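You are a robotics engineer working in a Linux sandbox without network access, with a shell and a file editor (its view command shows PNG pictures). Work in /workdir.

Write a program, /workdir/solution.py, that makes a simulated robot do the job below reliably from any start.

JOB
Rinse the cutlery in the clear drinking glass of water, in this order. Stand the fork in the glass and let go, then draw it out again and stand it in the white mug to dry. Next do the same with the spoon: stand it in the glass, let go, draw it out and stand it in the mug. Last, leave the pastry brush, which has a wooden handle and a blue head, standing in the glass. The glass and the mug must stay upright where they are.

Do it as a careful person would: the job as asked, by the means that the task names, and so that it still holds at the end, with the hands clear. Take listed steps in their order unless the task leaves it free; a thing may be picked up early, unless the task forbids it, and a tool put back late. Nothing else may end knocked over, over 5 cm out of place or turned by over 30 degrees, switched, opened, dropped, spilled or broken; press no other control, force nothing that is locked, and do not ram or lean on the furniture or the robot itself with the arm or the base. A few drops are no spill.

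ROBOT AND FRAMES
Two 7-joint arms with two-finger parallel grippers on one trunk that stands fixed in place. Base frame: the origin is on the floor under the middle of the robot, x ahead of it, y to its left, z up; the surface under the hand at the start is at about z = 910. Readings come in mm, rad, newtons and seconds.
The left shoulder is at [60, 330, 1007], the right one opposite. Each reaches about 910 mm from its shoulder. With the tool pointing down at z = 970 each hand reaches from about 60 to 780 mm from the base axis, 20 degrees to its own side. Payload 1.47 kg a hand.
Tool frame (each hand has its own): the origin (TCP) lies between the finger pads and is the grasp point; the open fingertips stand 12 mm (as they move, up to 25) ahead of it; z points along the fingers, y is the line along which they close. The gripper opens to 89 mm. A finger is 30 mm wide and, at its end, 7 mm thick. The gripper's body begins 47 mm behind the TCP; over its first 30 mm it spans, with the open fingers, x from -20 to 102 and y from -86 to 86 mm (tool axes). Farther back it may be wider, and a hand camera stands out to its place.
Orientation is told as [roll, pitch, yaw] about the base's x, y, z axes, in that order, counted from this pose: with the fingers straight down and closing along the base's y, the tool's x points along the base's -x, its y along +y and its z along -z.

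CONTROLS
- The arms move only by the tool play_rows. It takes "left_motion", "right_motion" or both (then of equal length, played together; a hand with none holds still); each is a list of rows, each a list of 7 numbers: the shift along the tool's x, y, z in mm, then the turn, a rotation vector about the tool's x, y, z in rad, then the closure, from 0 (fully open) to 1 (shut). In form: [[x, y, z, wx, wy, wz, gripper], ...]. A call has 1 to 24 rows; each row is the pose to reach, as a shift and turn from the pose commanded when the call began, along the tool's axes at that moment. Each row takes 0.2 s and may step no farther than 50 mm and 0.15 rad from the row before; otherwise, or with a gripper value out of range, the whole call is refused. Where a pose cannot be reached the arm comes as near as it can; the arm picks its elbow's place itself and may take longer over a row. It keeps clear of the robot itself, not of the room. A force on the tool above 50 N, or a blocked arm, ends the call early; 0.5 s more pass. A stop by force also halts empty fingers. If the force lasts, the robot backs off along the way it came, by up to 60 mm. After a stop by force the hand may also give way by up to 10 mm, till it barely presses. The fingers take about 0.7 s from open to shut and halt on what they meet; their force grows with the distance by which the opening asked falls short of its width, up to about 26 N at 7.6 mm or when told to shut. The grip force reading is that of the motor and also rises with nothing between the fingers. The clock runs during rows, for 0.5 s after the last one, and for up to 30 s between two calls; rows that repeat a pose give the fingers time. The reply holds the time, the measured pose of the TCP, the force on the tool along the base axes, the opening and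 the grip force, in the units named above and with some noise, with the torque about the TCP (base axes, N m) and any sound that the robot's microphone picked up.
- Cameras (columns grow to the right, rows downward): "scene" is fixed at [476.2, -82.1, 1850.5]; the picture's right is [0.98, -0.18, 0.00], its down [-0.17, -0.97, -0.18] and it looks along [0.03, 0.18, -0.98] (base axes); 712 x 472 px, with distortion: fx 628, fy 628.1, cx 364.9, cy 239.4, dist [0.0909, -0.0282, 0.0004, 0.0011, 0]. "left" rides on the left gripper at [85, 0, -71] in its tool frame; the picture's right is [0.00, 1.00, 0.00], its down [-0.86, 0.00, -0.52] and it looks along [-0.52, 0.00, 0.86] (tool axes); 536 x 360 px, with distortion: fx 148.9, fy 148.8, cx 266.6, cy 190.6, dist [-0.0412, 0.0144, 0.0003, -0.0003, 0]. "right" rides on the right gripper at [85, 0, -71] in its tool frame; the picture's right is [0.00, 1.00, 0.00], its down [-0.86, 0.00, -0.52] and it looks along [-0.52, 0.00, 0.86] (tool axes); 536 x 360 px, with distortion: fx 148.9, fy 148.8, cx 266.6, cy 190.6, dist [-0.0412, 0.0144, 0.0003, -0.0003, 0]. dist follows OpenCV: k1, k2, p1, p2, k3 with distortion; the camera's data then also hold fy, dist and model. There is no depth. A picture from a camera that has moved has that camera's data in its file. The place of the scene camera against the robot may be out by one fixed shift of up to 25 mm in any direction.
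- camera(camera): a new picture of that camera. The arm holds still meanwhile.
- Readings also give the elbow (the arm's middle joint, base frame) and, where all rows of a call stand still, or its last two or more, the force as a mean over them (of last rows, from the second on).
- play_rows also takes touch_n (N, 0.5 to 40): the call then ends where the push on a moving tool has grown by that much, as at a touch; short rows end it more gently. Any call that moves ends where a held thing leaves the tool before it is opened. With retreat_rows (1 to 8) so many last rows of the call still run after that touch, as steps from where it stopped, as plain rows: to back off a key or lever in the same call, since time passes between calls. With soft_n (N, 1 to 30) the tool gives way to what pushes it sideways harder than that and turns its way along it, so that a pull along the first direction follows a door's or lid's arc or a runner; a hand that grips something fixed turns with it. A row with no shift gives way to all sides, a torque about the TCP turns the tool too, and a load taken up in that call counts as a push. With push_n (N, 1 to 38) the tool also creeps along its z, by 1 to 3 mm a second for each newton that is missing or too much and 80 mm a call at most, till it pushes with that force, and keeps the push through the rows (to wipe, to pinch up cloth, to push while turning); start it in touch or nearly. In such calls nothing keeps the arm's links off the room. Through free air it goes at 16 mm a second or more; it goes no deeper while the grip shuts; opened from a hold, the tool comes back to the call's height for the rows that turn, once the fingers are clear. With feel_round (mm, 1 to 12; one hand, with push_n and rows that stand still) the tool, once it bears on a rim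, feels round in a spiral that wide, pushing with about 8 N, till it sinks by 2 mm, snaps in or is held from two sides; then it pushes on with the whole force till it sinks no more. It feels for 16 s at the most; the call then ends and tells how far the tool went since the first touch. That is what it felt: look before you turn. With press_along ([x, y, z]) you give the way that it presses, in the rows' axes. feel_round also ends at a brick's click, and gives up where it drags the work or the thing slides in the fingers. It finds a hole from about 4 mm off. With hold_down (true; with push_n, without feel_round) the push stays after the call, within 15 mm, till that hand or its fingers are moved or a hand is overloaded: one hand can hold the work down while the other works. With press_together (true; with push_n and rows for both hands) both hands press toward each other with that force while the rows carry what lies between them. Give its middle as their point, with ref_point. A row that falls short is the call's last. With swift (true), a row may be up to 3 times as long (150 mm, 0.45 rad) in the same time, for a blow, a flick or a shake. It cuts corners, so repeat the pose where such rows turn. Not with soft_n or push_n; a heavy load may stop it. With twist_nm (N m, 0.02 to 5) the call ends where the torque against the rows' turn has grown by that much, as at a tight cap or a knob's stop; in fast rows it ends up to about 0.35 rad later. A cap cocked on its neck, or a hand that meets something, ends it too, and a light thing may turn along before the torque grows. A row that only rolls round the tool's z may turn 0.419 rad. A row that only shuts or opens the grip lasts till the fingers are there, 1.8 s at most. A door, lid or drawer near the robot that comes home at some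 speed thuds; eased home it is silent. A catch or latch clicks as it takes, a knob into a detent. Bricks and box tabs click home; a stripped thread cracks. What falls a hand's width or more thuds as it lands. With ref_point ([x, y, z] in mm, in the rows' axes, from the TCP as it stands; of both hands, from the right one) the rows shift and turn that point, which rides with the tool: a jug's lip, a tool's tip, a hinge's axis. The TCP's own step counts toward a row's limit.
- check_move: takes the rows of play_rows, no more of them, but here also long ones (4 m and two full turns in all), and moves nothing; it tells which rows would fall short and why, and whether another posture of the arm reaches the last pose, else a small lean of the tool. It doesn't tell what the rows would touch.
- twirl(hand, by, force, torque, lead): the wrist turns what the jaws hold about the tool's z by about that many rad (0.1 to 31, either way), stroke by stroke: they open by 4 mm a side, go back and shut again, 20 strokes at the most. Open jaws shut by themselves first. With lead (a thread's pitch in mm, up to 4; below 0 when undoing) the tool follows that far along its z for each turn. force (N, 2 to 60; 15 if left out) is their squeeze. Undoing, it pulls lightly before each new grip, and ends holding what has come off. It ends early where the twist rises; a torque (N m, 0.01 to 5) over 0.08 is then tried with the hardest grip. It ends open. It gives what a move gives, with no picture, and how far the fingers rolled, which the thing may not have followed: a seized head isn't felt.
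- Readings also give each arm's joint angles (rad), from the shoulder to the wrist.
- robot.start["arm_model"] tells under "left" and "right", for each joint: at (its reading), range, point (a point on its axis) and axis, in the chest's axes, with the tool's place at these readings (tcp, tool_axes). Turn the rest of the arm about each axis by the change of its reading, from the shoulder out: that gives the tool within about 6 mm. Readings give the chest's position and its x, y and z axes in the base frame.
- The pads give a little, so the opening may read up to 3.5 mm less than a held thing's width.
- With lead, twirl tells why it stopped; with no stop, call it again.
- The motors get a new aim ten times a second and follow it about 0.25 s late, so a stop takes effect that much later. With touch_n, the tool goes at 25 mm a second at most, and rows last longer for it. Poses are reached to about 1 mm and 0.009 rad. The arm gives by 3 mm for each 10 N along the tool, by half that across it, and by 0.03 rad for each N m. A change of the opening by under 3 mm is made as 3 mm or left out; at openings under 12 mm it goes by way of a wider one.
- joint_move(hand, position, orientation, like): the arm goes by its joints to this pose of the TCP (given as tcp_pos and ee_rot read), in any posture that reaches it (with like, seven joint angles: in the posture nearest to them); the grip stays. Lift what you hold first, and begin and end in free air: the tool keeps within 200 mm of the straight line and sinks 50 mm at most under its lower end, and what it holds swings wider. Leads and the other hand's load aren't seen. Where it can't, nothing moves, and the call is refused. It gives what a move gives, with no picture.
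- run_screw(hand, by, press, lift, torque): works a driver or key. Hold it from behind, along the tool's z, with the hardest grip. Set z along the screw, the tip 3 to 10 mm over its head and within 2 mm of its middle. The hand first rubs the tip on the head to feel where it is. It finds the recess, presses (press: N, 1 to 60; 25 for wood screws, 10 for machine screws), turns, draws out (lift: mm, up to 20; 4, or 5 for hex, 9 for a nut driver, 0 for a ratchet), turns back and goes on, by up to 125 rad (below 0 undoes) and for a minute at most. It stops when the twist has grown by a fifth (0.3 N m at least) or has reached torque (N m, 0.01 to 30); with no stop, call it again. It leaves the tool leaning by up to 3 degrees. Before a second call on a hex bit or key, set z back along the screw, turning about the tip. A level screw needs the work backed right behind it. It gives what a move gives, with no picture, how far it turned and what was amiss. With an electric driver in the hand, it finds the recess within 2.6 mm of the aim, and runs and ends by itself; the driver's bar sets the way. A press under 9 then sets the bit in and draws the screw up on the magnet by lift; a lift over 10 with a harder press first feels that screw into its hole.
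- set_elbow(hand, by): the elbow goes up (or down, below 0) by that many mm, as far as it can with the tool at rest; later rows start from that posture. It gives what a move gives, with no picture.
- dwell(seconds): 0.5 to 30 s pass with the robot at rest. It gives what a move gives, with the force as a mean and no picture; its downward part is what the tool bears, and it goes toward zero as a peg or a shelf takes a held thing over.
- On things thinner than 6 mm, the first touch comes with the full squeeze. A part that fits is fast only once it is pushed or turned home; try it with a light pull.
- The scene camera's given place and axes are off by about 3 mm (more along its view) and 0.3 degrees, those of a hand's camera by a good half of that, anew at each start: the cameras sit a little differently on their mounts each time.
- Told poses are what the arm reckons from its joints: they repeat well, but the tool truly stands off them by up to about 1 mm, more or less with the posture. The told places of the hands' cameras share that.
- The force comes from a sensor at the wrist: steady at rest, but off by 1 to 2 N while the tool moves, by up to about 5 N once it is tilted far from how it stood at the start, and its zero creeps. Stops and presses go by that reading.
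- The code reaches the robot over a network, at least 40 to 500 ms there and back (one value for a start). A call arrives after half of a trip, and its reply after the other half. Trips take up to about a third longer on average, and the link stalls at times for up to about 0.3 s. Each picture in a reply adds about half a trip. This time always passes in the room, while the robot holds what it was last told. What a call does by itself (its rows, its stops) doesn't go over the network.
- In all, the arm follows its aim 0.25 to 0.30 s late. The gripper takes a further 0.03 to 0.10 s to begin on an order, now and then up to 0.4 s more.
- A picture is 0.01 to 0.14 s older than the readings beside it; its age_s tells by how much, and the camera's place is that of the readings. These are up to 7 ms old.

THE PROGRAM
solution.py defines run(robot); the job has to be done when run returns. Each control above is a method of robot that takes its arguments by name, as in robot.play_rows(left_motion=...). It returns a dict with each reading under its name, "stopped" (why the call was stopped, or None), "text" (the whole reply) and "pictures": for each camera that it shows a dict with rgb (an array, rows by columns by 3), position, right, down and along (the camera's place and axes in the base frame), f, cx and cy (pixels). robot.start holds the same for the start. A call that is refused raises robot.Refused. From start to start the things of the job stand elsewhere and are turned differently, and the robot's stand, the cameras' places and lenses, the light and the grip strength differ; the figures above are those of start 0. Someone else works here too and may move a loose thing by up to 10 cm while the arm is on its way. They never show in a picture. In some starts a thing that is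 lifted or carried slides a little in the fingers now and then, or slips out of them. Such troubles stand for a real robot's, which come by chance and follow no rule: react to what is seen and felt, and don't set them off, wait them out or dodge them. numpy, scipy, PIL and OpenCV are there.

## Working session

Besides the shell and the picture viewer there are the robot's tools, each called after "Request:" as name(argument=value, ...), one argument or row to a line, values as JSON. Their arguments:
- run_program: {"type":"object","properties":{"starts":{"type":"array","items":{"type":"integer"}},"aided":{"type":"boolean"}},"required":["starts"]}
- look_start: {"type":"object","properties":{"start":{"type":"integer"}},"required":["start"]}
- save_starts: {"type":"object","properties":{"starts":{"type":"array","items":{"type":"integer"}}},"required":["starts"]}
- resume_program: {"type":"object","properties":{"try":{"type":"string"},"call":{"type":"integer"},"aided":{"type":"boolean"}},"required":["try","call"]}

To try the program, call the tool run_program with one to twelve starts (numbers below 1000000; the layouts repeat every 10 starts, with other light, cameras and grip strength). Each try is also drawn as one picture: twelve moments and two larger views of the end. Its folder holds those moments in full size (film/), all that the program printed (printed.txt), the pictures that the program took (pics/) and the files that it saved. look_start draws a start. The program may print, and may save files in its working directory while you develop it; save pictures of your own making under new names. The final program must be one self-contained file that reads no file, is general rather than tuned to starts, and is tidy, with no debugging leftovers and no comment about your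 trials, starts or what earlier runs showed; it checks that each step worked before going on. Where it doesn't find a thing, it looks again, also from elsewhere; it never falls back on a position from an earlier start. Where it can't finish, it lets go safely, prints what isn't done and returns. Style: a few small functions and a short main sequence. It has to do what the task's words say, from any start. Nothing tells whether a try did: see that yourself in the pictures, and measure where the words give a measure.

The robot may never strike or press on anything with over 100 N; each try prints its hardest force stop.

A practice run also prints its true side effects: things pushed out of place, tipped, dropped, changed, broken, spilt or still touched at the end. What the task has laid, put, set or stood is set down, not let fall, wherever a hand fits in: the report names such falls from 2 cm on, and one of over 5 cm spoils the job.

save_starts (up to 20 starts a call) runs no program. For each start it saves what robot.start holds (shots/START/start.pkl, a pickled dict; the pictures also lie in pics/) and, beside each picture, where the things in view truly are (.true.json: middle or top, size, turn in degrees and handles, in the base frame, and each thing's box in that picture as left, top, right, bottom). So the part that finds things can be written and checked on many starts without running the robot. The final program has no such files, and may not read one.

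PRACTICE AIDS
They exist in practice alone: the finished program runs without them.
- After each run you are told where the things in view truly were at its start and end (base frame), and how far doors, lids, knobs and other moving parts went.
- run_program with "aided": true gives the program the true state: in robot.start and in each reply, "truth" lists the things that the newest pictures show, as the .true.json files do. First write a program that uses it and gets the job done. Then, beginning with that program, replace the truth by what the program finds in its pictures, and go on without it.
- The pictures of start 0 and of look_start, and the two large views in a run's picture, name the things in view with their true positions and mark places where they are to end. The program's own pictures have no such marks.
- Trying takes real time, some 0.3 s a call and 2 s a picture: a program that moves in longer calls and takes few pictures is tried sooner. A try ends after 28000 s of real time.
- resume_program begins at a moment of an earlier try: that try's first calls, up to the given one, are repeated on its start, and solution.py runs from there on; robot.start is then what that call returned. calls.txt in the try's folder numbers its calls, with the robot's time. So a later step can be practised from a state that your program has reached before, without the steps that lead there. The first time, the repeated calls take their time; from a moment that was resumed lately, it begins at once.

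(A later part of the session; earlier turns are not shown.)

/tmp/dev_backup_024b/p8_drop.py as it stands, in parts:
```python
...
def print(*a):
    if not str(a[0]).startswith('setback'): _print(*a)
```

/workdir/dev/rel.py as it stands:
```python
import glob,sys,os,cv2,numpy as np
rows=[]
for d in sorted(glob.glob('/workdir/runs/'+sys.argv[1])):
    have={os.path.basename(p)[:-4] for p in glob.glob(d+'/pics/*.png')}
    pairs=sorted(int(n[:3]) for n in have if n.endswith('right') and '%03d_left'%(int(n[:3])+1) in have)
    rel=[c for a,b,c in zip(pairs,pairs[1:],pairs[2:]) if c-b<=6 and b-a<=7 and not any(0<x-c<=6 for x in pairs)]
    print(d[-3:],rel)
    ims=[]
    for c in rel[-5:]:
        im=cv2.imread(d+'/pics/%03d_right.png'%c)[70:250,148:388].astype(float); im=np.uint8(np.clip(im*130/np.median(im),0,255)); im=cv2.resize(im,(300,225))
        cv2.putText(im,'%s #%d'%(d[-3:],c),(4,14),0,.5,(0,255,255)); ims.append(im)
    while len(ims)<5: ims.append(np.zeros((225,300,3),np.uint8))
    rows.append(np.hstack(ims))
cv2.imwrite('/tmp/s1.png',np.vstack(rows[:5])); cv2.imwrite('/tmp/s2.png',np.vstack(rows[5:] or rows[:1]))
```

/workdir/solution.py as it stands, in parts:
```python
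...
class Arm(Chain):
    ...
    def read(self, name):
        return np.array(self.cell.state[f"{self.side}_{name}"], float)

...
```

Request:
run_program(
  starts=[280,281,282,283,284,285,286,287,288,289],
)

```text
start 280: the program ran to its end; ended at 518 s after 326 calls; force stops 0; side effects: none; picture: runs/027_start280/film.png
truly, at the start (base frame, mm): fork middle [658.0, 54.0, 921.0], turned -171.0 degrees; tumbler top [635.0, 186.0, 922.0], turned -119.0 degrees; mug top [820.0, 17.0, 917.0], turned -78.0 degrees; spoon middle [478.0, 136.0, 919.0], turned -63.0 degrees; pastry brush middle [480.0, -100.0, 916.0], turned -45.0 degrees; dish cloth middle [525.0, -318.0, 914.0], its own corners [[405.0, -213.0, 916.0], [420.0, -438.0, 913.0], [646.0, -419.0, 913.0], [630.0, -204.0, 913.0]], 99% lying open; tumbler middle [635.0, 186.0, 956.0], turned -119.0 degrees; kettle switch middle [683.0, -304.0, 948.0], turned to 0.0 degrees (shut 0.0, open 14.0); top sink unit drawer middle [625.0, -228.0, 787.0], slid to 0.0 (shut 0.0, open 475.0)
truly, at the end (base frame, mm): fork middle [795.0, 23.0, 999.0], turned 1.0 degrees; mug top [822.0, 18.0, 917.0], turned -79.0 degrees; spoon middle [809.0, 43.0, 994.0], turned -53.0 degrees; pastry brush middle [609.0, 210.0, 1010.0], turned -42.0 degrees; dish cloth middle [525.0, -318.0, 914.0], its own corners [[405.0, -213.0, 916.0], [420.0, -438.0, 913.0], [646.0, -419.0, 913.0], [630.0, -204.0, 913.0]], 99% lying open; tumbler middle [635.0, 186.0, 956.0], turned -119.0 degrees; kettle switch middle [683.0, -304.0, 948.0], turned to 0.0 degrees (shut 0.0, open 14.0)
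truly, parts that move: kettle switch turns from 0 (shut) to 14 (open) degrees: 0 at the start, 0 to 0 on the way, 0 at the end; top sink unit drawer slides from 0 (shut) to 475 (open) mm: 0 at the start, 0 to 0 on the way, 0 at the end; tap spout turns from 0 (shut) to 60 (open) degrees: 0 at the start, 0 to 0 on the way, 0 at the end; kettle lid turns from 0 (shut) to 82 (open) degrees: -0 at the start, -0 to -0 on the way, -0 at the end; tap lever turns from 0 (shut) to 40 (open) degrees: 0 at the start, 0 to 0 on the way, 0 at the end
setback: the fork has slid in the left hand

start 281: the program ran to its end; ended at 549 s after 312 calls; force stops 0; side effects: none; picture: runs/027_start281/film.png
truly, at the start (base frame, mm): fork middle [483.0, 56.0, 921.0], turned -94.0 degrees; tumbler top [558.0, 123.0, 922.0], turned -97.0 degrees; mug top [579.0, -134.0, 917.0], turned 18.0 degrees; spoon middle [390.0, 50.0, 919.0], turned -78.0 degrees; pastry brush middle [430.0, -150.0, 916.0], turned -45.0 degrees; tumbler middle [558.0, 123.0, 956.0], turned -97.0 degrees; mug middle [596.0, -129.0, 957.0], turned 18.0 degrees; dish cloth middle [475.0, -368.0, 914.0], its own corners [[355.0, -263.0, 916.0], [370.0, -488.0, 913.0], [596.0, -469.0, 913.0], [580.0, -255.0, 913.0]], 99% lying open; kettle switch middle [633.0, -354.0, 948.0], turned to 0.0 degrees (shut 0.0, open 14.0); kettle lid middle [743.0, -358.0, 1125.0], turned to -0.0 degrees (shut 0.0, open 82.0)
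truly, at the end (base frame, mm): fork middle [555.0, -119.0, 999.0], turned -17.0 degrees; tumbler top [559.0, 123.0, 922.0], turned -97.0 degrees; mug top [579.0, -134.0, 917.0], turned 18.0 degrees; spoon middle [579.0, -107.0, 993.0], turned -79.0 degrees; pastry brush middle [537.0, 151.0, 1010.0], turned -51.0 degrees; dish cloth middle [475.0, -368.0, 914.0], its own corners [[355.0, -263.0, 916.0], [370.0, -488.0, 913.0], [596.0, -469.0, 913.0], [580.0, -255.0, 913.0]], 99% lying open; kettle switch middle [633.0, -354.0, 948.0], turned to 0.0 degrees (shut 0.0, open 14.0); tumbler middle [559.0, 123.0, 956.0], turned -97.0 degrees; mug middle [596.0, -129.0, 957.0], turned 18.0 degrees; kettle lid middle [743.0, -358.0, 1125.0], turned to -0.0 degrees (shut 0.0, open 82.0)
truly, parts that move: kettle switch turns from 0 (shut) to 14 (open) degrees: 0 at the start, 0 to 0 on the way, 0 at the end; kettle lid turns from 0 (shut) to 82 (open) degrees: -0 at the start, -0 to -0 on the way, -0 at the end; top sink unit drawer slides from 0 (shut) to 475 (open) mm: 0 at the start, 0 to 0 on the way, 0 at the end; tap spout turns from 0 (shut) to 60 (open) degrees: 0 at the start, 0 to 0 on the way, 0 at the end; tap lever turns from 0 (shut) to 40 (open) degrees: 0 at the start, 0 to 0 on the way, 0 at the end

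start 282: the program ran to its end; ended at 565 s after 317 calls; force stops 0; side effects: none; picture: runs/027_start282/film.png
truly, at the start (base frame, mm): fork middle [514.0, 184.0, 921.0], turned 55.0 degrees; tumbler top [672.0, 132.0, 922.0], turned -114.0 degrees; mug top [619.0, -39.0, 917.0], turned 116.0 degrees; spoon middle [400.0, 140.0, 919.0], turned -90.0 degrees; pastry brush middle [413.0, -59.0, 916.0], turned 11.0 degrees; dish cloth middle [475.0, -268.0, 914.0], its own corners [[355.0, -163.0, 916.0], [370.0, -388.0, 913.0], [596.0, -369.0, 913.0], [580.0, -155.0, 913.0]], 99% lying open; mug middle [611.0, -23.0, 957.0], turned 116.0 degrees; kettle switch middle [633.0, -254.0, 948.0], turned to 0.0 degrees (shut 0.0, open 14.0); tumbler middle [672.0, 132.0, 956.0], turned -114.0 degrees; kettle lid middle [743.0, -258.0, 1125.0], turned to -0.0 degrees (shut 0.0, open 82.0); top sink unit drawer middle [574.0, -178.0, 787.0], slid to 0.0 (shut 0.0, open 475.0); kettle middle [728.0, -282.0, 1024.0], turned -120.0 degrees
truly, at the end (base frame, mm): fork middle [597.0, -30.0, 999.0], turned -17.0 degrees; mug top [621.0, -42.0, 917.0], turned 115.0 degrees; spoon middle [615.0, -15.0, 994.0], turned -72.0 degrees; pastry brush middle [645.0, 156.0, 1010.0], turned -42.0 degrees; dish cloth middle [475.0, -268.0, 914.0], its own corners [[355.0, -163.0, 916.0], [370.0, -388.0, 913.0], [596.0, -369.0, 913.0], [580.0, -155.0, 913.0]], 99% lying open; kettle switch middle [633.0, -254.0, 948.0], turned to 0.0 degrees (shut 0.0, open 14.0); kettle lid middle [743.0, -258.0, 1125.0], turned to -0.0 degrees (shut 0.0, open 82.0)
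truly, parts that move: kettle switch turns from 0 (shut) to 14 (open) degrees: 0 at the start, 0 to 0 on the way, 0 at the end; kettle lid turns from 0 (shut) to 82 (open) degrees: -0 at the start, -0 to -0 on the way, -0 at the end; top sink unit drawer slides from 0 (shut) to 475 (open) mm: 0 at the start, 0 to 0 on the way, 0 at the end; tap spout turns from 0 (shut) to 60 (open) degrees: 0 at the start, 0 to 0 on the way, 0 at the end; tap lever turns from 0 (shut) to 40 (open) degrees: 0 at the start, 0 to 0 on the way, 0 at the end

start 283: the program ran to its end; ended at 606 s after 364 calls; force stops 0; side effects: none; picture: runs/027_start283/film.png
truly, at the start (base frame, mm): fork middle [527.0, 226.0, 922.0], turned -140.0 degrees; tumbler top [862.0, 98.0, 922.0], turned 116.0 degrees; spoon middle [390.0, 245.0, 919.0], turned -78.0 degrees; pastry brush middle [400.0, -72.0, 916.0], turned 30.0 degrees; mug middle [600.0, -39.0, 957.0], turned -55.0 degrees; dish cloth middle [475.0, -268.0, 914.0], its own corners [[355.0, -163.0, 916.0], [370.0, -388.0, 913.0], [596.0, -369.0, 913.0], [580.0, -155.0, 913.0]], 99% lying open; kettle switch middle [633.0, -254.0, 948.0], turned to 0.0 degrees (shut 0.0, open 14.0); kettle lid middle [743.0, -258.0, 1125.0], turned to -0.0 degrees (shut 0.0, open 82.0)
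truly, at the end (base frame, mm): fork middle [566.0, -11.0, 1000.0], turned -20.0 degrees; mug top [591.0, -26.0, 917.0], turned -55.0 degrees; spoon middle [587.0, 1.0, 993.0], turned -81.0 degrees; pastry brush middle [831.0, 116.0, 1010.0], turned -30.0 degrees; dish cloth middle [475.0, -268.0, 914.0], its own corners [[355.0, -163.0, 916.0], [370.0, -388.0, 913.0], [596.0, -369.0, 913.0], [580.0, -155.0, 913.0]], 99% lying open; kettle switch middle [633.0, -254.0, 948.0], turned to 0.0 degrees (shut 0.0, open 14.0); kettle lid middle [743.0, -258.0, 1125.0], turned to -0.0 degrees (shut 0.0, open 82.0)
truly, parts that move: kettle switch turns from 0 (shut) to 14 (open) degrees: 0 at the start, 0 to 0 on the way, 0 at the end; kettle lid turns from 0 (shut) to 82 (open) degrees: -0 at the start, -0 to -0 on the way, -0 at the end; top sink unit drawer slides from 0 (shut) to 475 (open) mm: 0 at the start, 0 to 0 on the way, 0 at the end; tap lever turns from 0 (shut) to 40 (open) degrees: 0 at the start, 0 to 0 on the way, 0 at the end; second sink unit drawer slides from 0 (shut) to 475 (open) mm: 0 at the start, 0 to 0 on the way, 0 at the end; tap spout turns from 0 (shut) to 60 (open) degrees: 0 at the start, 0 to 0 on the way, 0 at the end; wall cupboard light button slides from 0 (shut) to 2 (open) mm: -0 at the start, -0 to -0 on the way, -0 at the end
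setback: the pastry brush slipped out

start 284: the program ran to its end; ended at 608 s after 328 calls; force stops 0; side effects: none; picture: runs/027_start284/film.png
truly, at the start (base frame, mm): fork middle [447.0, 174.0, 921.0], turned 64.0 degrees; tumbler top [683.0, 142.0, 922.0], turned -24.0 degrees; mug top [578.0, -37.0, 917.0], turned 63.0 degrees; spoon middle [300.0, 155.0, 919.0], turned 89.0 degrees; pastry brush middle [365.0, -63.0, 916.0], turned -33.0 degrees; mug middle [586.0, -21.0, 957.0], turned 63.0 degrees; dish cloth middle [425.0, -268.0, 914.0], its own corners [[305.0, -163.0, 916.0], [320.0, -388.0, 913.0], [546.0, -369.0, 913.0], [530.0, -155.0, 913.0]], 99% lying open; kettle lid middle [693.0, -258.0, 1125.0], turned to -0.0 degrees (shut 0.0, open 82.0); kettle switch middle [583.0, -254.0, 948.0], turned to 0.0 degrees (shut 0.0, open 14.0); kettle middle [678.0, -282.0, 1024.0], turned -120.0 degrees; tumbler middle [683.0, 142.0, 956.0], turned -24.0 degrees
truly, at the end (base frame, mm): fork middle [555.0, -21.0, 999.0], turned -21.0 degrees; tumbler top [683.0, 142.0, 922.0], turned -24.0 degrees; mug top [578.0, -37.0, 917.0], turned 63.0 degrees; spoon middle [576.0, -10.0, 993.0], turned -80.0 degrees; pastry brush middle [656.0, 166.0, 1010.0], turned -40.0 degrees; dish cloth middle [425.0, -268.0, 914.0], its own corners [[305.0, -163.0, 916.0], [320.0, -388.0, 913.0], [546.0, -369.0, 913.0], [530.0, -155.0, 913.0]], 99% lying open; kettle switch middle [583.0, -254.0, 948.0], turned to 0.0 degrees (shut 0.0, open 14.0); kettle lid middle [693.0, -258.0, 1125.0], turned to -0.0 degrees (shut 0.0, open 82.0); kettle middle [678.0, -282.0, 1024.0], turned -120.0 degrees
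truly, parts that move: kettle lid turns from 0 (shut) to 82 (open) degrees: -0 at the start, -0 to -0 on the way, -0 at the end; kettle switch turns from 0 (shut) to 14 (open) degrees: 0 at the start, 0 to 0 on the way, 0 at the end; top sink unit drawer slides from 0 (shut) to 475 (open) mm: 0 at the start, 0 to 0 on the way, 0 at the end; tap spout turns from 0 (shut) to 60 (open) degrees: 0 at the start, 0 to 0 on the way, 0 at the end; tap lever turns from 0 (shut) to 40 (open) degrees: 0 at the start, 0 to 0 on the way, 0 at the end

start 285: the program ran to its end; ended at 539 s after 347 calls; force stops 0; side effects: none; picture: runs/027_start285/film.png
truly, at the start (base frame, mm): fork middle [611.0, 218.0, 921.0], turned 26.0 degrees; tumbler top [759.0, -8.0, 922.0], turned 146.0 degrees; mug top [627.0, 40.0, 917.0], turned 92.0 degrees; spoon middle [413.0, 216.0, 920.0], turned -133.0 degrees; pastry brush middle [436.0, 4.0, 916.0], turned -1.0 degrees; dish cloth middle [475.0, -268.0, 914.0], its own corners [[355.0, -163.0, 916.0], [370.0, -388.0, 913.0], [596.0, -369.0, 913.0], [580.0, -155.0, 913.0]], 99% lying open; mug middle [626.0, 58.0, 957.0], turned 92.0 degrees; kettle switch middle [633.0, -254.0, 948.0], turned to 0.0 degrees (shut 0.0, open 14.0); kettle lid middle [743.0, -258.0, 1125.0], turned to -0.0 degrees (shut 0.0, open 82.0); top sink unit drawer middle [574.0, -178.0, 787.0], slid to 0.0 (shut 0.0, open 475.0); kettle middle [728.0, -282.0, 1024.0], turned -120.0 degrees; tumbler middle [759.0, -8.0, 956.0], turned 146.0 degrees
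truly, at the end (base frame, mm): fork middle [602.0, 51.0, 999.0], turned -12.0 degrees; spoon middle [620.0, 65.0, 993.0], turned -70.0 degrees; pastry brush middle [741.0, 23.0, 1010.0], turned -60.0 degrees; dish cloth middle [475.0, -268.0, 914.0], its own corners [[355.0, -163.0, 916.0], [370.0, -388.0, 913.0], [596.0, -369.0, 913.0], [580.0, -155.0, 913.0]], 99% lying open; kettle switch middle [633.0, -254.0, 948.0], turned to 0.0 degrees (shut 0.0, open 14.0); kettle lid middle [743.0, -258.0, 1125.0], turned to -0.0 degrees (shut 0.0, open 82.0)
truly, parts that move: kettle switch turns from 0 (shut) to 14 (open) degrees: 0 at the start, 0 to 0 on the way, 0 at the end; kettle lid turns from 0 (shut) to 82 (open) degrees: -0 at the start, -0 to -0 on the way, -0 at the end; top sink unit drawer slides from 0 (shut) to 475 (open) mm: 0 at the start, 0 to 0 on the way, 0 at the end; tap lever turns from 0 (shut) to 40 (open) degrees: 0 at the start, 0 to 0 on the way, 0 at the end; tap spout turns from 0 (shut) to 60 (open) degrees: 0 at the start, 0 to 0 on the way, 0 at the end; second sink unit drawer slides from 0 (shut) to 475 (open) mm: 0 at the start, 0 to 0 on the way, 0 at the end

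start 286: the program ran to its end; ended at 577 s after 313 calls; force stops 0; side effects: none; picture: runs/027_start286/film.png
truly, at the start (base frame, mm): fork middle [500.0, 111.0, 921.0], turned -68.0 degrees; tumbler top [818.0, 139.0, 922.0], turned 16.0 degrees; mug top [713.0, -82.0, 917.0], turned -104.0 degrees; spoon middle [360.0, 169.0, 919.0], turned 81.0 degrees; pastry brush middle [432.0, -57.0, 916.0], turned 175.0 degrees; dish cloth middle [475.0, -318.0, 914.0], its own corners [[355.0, -213.0, 916.0], [370.0, -438.0, 913.0], [596.0, -419.0, 913.0], [580.0, -204.0, 913.0]], 99% lying open; kettle switch middle [633.0, -304.0, 948.0], turned to 0.0 degrees (shut 0.0, open 14.0); mug middle [709.0, -99.0, 957.0], turned -104.0 degrees; kettle lid middle [743.0, -308.0, 1125.0], turned to -0.0 degrees (shut 0.0, open 82.0)
truly, at the end (base frame, mm): fork middle [688.0, -69.0, 1000.0], turned -13.0 degrees; mug top [713.0, -82.0, 917.0], turned -104.0 degrees; spoon middle [710.0, -55.0, 993.0], turned -79.0 degrees; pastry brush middle [787.0, 157.0, 1010.0], turned -30.0 degrees; dish cloth middle [475.0, -318.0, 914.0], its own corners [[355.0, -213.0, 916.0], [370.0, -438.0, 913.0], [596.0, -419.0, 913.0], [580.0, -204.0, 913.0]], 99% lying open; kettle switch middle [633.0, -304.0, 948.0], turned to 0.0 degrees (shut 0.0, open 14.0); kettle lid middle [743.0, -308.0, 1125.0], turned to -0.0 degrees (shut 0.0, open 82.0)
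truly, parts that move: kettle switch turns from 0 (shut) to 14 (open) degrees: 0 at the start, 0 to 0 on the way, 0 at the end; kettle lid turns from 0 (shut) to 82 (open) degrees: -0 at the start, -0 to -0 on the way, -0 at the end; top sink unit drawer slides from 0 (shut) to 475 (open) mm: 0 at the start, 0 to 0 on the way, 0 at the end; second sink unit drawer slides from 0 (shut) to 475 (open) mm: 0 at the start, 0 to 0 on the way, 0 at the end; tap spout turns from 0 (shut) to 60 (open) degrees: 0 at the start, 0 to 0 on the way, 0 at the end; tap lever turns from 0 (shut) to 40 (open) degrees: 0 at the start, 0 to 0 on the way, 0 at the end

start 287: the program ran to its end; ended at 690 s after 365 calls; force stops 0; side effects: none; picture: runs/027_start287/film.png
truly, at the start (base frame, mm): fork middle [489.0, 170.0, 921.0], turned -91.0 degrees; tumbler top [809.0, 189.0, 922.0], turned 136.0 degrees; mug top [771.0, -18.0, 917.0], turned 65.0 degrees; spoon middle [365.0, 106.0, 919.0], turned 74.0 degrees; pastry brush middle [523.0, -45.0, 916.0], turned 169.0 degrees; dish cloth middle [475.0, -268.0, 914.0], its own corners [[355.0, -163.0, 916.0], [370.0, -388.0, 913.0], [596.0, -369.0, 913.0], [580.0, -155.0, 913.0]], 99% lying open; kettle switch middle [633.0, -254.0, 948.0], turned to 0.0 degrees (shut 0.0, open 14.0); kettle lid middle [743.0, -258.0, 1125.0], turned to -0.0 degrees (shut 0.0, open 82.0); top sink unit drawer middle [574.0, -178.0, 787.0], slid to 0.0 (shut 0.0, open 475.0); kettle middle [728.0, -282.0, 1024.0], turned -120.0 degrees
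truly, at the end (base frame, mm): fork middle [747.0, -15.0, 998.0], turned -8.0 degrees; mug top [773.0, -21.0, 917.0], turned 65.0 degrees; spoon middle [762.0, 6.0, 996.0], turned -62.0 degrees; pastry brush middle [779.0, 198.0, 1011.0], turned -20.0 degrees; dish cloth middle [475.0, -268.0, 914.0], its own corners [[355.0, -163.0, 916.0], [370.0, -388.0, 913.0], [596.0, -369.0, 913.0], [580.0, -155.0, 913.0]], 99% lying open; kettle switch middle [633.0, -254.0, 948.0], turned to 0.0 degrees (shut 0.0, open 14.0); kettle lid middle [743.0, -258.0, 1125.0], turned to -0.0 degrees (shut 0.0, open 82.0)
truly, parts that move: kettle switch turns from 0 (shut) to 14 (open) degrees: 0 at the start, 0 to 0 on the way, 0 at the end; kettle lid turns from 0 (shut) to 82 (open) degrees: -0 at the start, -0 to -0 on the way, -0 at the end; top sink unit drawer slides from 0 (shut) to 475 (open) mm: 0 at the start, 0 to 0 on the way, 0 at the end; second sink unit drawer slides from 0 (shut) to 475 (open) mm: 0 at the start, 0 to 0 on the way, 0 at the end; tap spout turns from 0 (shut) to 60 (open) degrees: 0 at the start, 0 to 0 on the way, 0 at the end; tap lever turns from 0 (shut) to 40 (open) degrees: 0 at the start, 0 to 0 on the way, 0 at the end
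setback: the way into the glass is not clear
setback: the pastry brush slipped out

start 288: the program ran to its end; ended at 607 s after 335 calls; force stops 0; side effects: none; picture: runs/027_start288/film.png
truly, at the start (base frame, mm): fork middle [629.0, 144.0, 921.0], turned -177.0 degrees; tumbler top [821.0, 144.0, 922.0], turned 133.0 degrees; mug top [755.0, -57.0, 917.0], turned 174.0 degrees; spoon middle [467.0, 23.0, 919.0], turned -160.0 degrees; pastry brush middle [518.0, -99.0, 916.0], turned -157.0 degrees; dish cloth middle [525.0, -318.0, 914.0], its own corners [[405.0, -213.0, 916.0], [420.0, -438.0, 913.0], [646.0, -419.0, 913.0], [630.0, -205.0, 913.0]], 99% lying open; kettle switch middle [683.0, -304.0, 948.0], turned to 0.0 degrees (shut 0.0, open 14.0)
truly, at the end (base frame, mm): fork middle [729.0, -54.0, 1000.0], turned -8.0 degrees; mug top [756.0, -59.0, 917.0], turned 174.0 degrees; spoon middle [748.0, -36.0, 995.0], turned -69.0 degrees; pastry brush middle [790.0, 161.0, 1010.0], turned -30.0 degrees; dish cloth middle [525.0, -318.0, 914.0], its own corners [[405.0, -213.0, 916.0], [420.0, -438.0, 913.0], [646.0, -419.0, 913.0], [630.0, -205.0, 913.0]], 99% lying open; kettle switch middle [683.0, -304.0, 948.0], turned to 0.0 degrees (shut 0.0, open 14.0)
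truly, parts that move: kettle switch turns from 0 (shut) to 14 (open) degrees: 0 at the start, 0 to 0 on the way, 0 at the end; top sink unit drawer slides from 0 (shut) to 475 (open) mm: 0 at the start, 0 to 0 on the way, 0 at the end; kettle lid turns from 0 (shut) to 82 (open) degrees: -0 at the start, -0 to -0 on the way, -0 at the end; tap lever turns from 0 (shut) to 40 (open) degrees: 0 at the start, 0 to 0 on the way, 0 at the end; tap spout turns from 0 (shut) to 60 (open) degrees: 0 at the start, 0 to 0 on the way, 0 at the end
setback: the spoon slipped out

start 289: the program ran to its end; ended at 556 s after 349 calls; force stops 0; side effects: none; picture: runs/027_start289/film.png
truly, at the start (base frame, mm): fork middle [491.0, 150.0, 921.0], turned 98.0 degrees; tumbler top [635.0, 173.0, 922.0], turned 131.0 degrees; mug top [800.0, -76.0, 917.0], turned 89.0 degrees; spoon middle [407.0, 167.0, 919.0], turned 99.0 degrees; pastry brush middle [515.0, -31.0, 916.0], turned 147.0 degrees; dish cloth middle [475.0, -268.0, 914.0], its own corners [[355.0, -163.0, 916.0], [370.0, -388.0, 913.0], [596.0, -369.0, 913.0], [580.0, -155.0, 913.0]], 99% lying open; kettle switch middle [633.0, -254.0, 948.0], turned to 0.0 degrees (shut 0.0, open 14.0); tumbler middle [635.0, 173.0, 956.0], turned 131.0 degrees; kettle lid middle [743.0, -258.0, 1125.0], turned to -0.0 degrees (shut 0.0, open 82.0); top sink unit drawer middle [574.0, -178.0, 787.0], slid to 0.0 (shut 0.0, open 475.0); kettle middle [728.0, -282.0, 1024.0], turned -120.0 degrees
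truly, at the end (base frame, mm): fork middle [774.0, -67.0, 999.0], turned -13.0 degrees; tumbler top [635.0, 173.0, 922.0], turned 131.0 degrees; mug top [799.0, -77.0, 917.0], turned 88.0 degrees; spoon middle [791.0, -56.0, 995.0], turned -69.0 degrees; pastry brush middle [613.0, 200.0, 1010.0], turned -51.0 degrees; dish cloth middle [475.0, -268.0, 914.0], its own corners [[355.0, -163.0, 916.0], [370.0, -388.0, 913.0], [596.0, -369.0, 913.0], [580.0, -155.0, 913.0]], 99% lying open; kettle switch middle [633.0, -254.0, 948.0], turned to 0.0 degrees (shut 0.0, open 14.0); tumbler middle [635.0, 173.0, 956.0], turned 131.0 degrees; kettle lid middle [743.0, -258.0, 1125.0], turned to -0.0 degrees (shut 0.0, open 82.0)
truly, parts that move: kettle switch turns from 0 (shut) to 14 (open) degrees: 0 at the start, 0 to 0 on the way, 0 at the end; kettle lid turns from 0 (shut) to 82 (open) degrees: -0 at the start, -0 to -0 on the way, -0 at the end; top sink unit drawer slides from 0 (shut) to 475 (open) mm: 0 at the start, 0 to 0 on the way, 0 at the end; tap spout turns from 0 (shut) to 60 (open) degrees: 0 at the start, 0 to 0 on the way, 0 at the end; tap lever turns from 0 (shut) to 40 (open) degrees: 0 at the start, 0 to 0 on the way, 0 at the end; left wall cupboard door turns from 0 (shut) to 108 (open) degrees: 0 at the start, 0 to 0 on the way, 0 at the end
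setback: the right hand missed the fork
```

```bash
cd /workdir/dev; sed -i "s/and '%03d_left'%(int(n\[:3\])+1) in have)/and any('%03d_left'%(int(n[:3])+k) in have for k in (1,2)))/; s/c-b<=6 and b-a<=7/c-b<=7 and b-a<=8/" rel.py; python rel.py '026_start172' >/dev/null; cp /tmp/s1.png /tmp/s0.png; python rel.py '027_*'; python - <<'E'
import cv2,numpy as np
a,b,c=(cv2.imread(f'/tmp/s{i}.png') for i in (0,1,2))
cv2.imwrite('/tmp/s.png',cv2.resize(np.hstack([np.vstack([b,a]),np.vstack([c,a*0])]),None,fx=.66,fy=.66,interpolation=cv2.INTER_AREA))
E
cmp /workdir/solution.py /tmp/final_026.py && echo same; grep -n "#" /workdir/solution.py | grep -v "# ----" | cut -c1-130
```

```text
280 [118, 163, 238, 281, 357]
281 [98, 143, 228, 269, 346]
282 [103, 152, 230, 279, 350]
283 [112, 159, 252, 298, 393]
284 [123, 171, 258, 302, 363]
285 [106, 155, 234, 277, 369]
286 [100, 145, 226, 273, 346]
287 [109, 158, 246, 294, 399]
288 [106, 152, 253, 295, 371]
289 [129, 177, 255, 300, 381]
same
118:        self.low[1] = max(self.low[1], -1.15)   # keeps the elbow from going far behind the back
129:        cover = [(1, shoulder, 80), (1, shoulder + 0.45 * upper, 65),   # link, centre, radius
222:        self.sure = sure      # the grade from which a match counts
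223:        self.pose = None      # in the base frame, while no hand holds it
224:        self.lost = True      # whether it has to be sought
225:        self.sought = 0       # how many outlooks have been tried for it
226:        self.ruled_out = []   # places where it was not
227:        self.vessel = None    # the vessel that it stands in
228:        self.tumbled = False  # whether it may have turned over
229:        self.fell = False     # whether it fell to where it is
230:        self.sides = [np.eye(4)]   # its poses on the counter, the usual one first
548:        self.opening = 89.0   # as last asked for
550:        self.reached_in = False   # whether it has gone on from where it last travelled
551:        self.load = None      # the utensil in the fingers
552:        self.hold = None      # its pose in the tool frame
773:        self.fumbles = 0   # setbacks since a utensil was last taken; they make the arms try other ways
864:            exactness = (ray[2] / (ray @ ray)) ** 2   # high for near and steep views
1033:        unsafe = 2 * shortfall(bite, 4) + shortfall(5, np.ptp(widths))   # too low to pinch, or wedge-shaped
```

View /tmp/s.png

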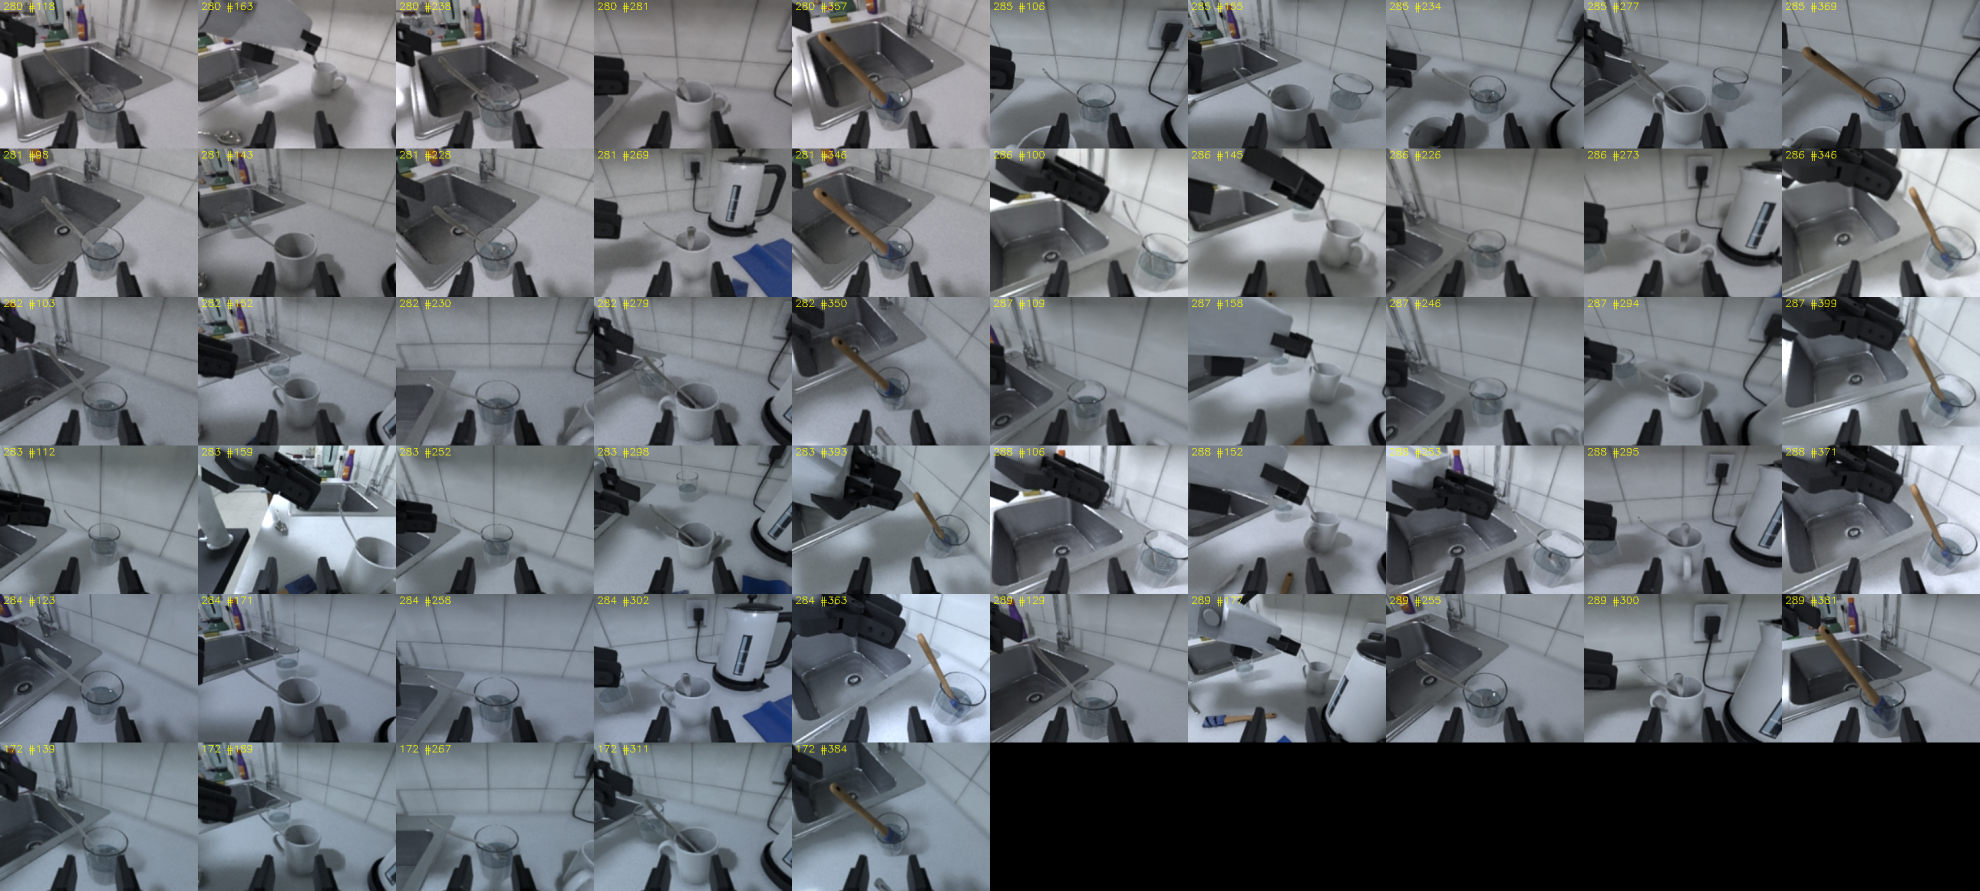

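```bash
cd /workdir && cmp solution.py /tmp/final_026.py && echo identical && python3 -c "import ast;ast.parse(open('solution.py').read());print('parses')" && wc -l solution.py && grep -nE "open\(|pickle|np\.load|imread|imwrite|truth" solution.py | head
```

```text
identical
parses
1355 solution.py
```

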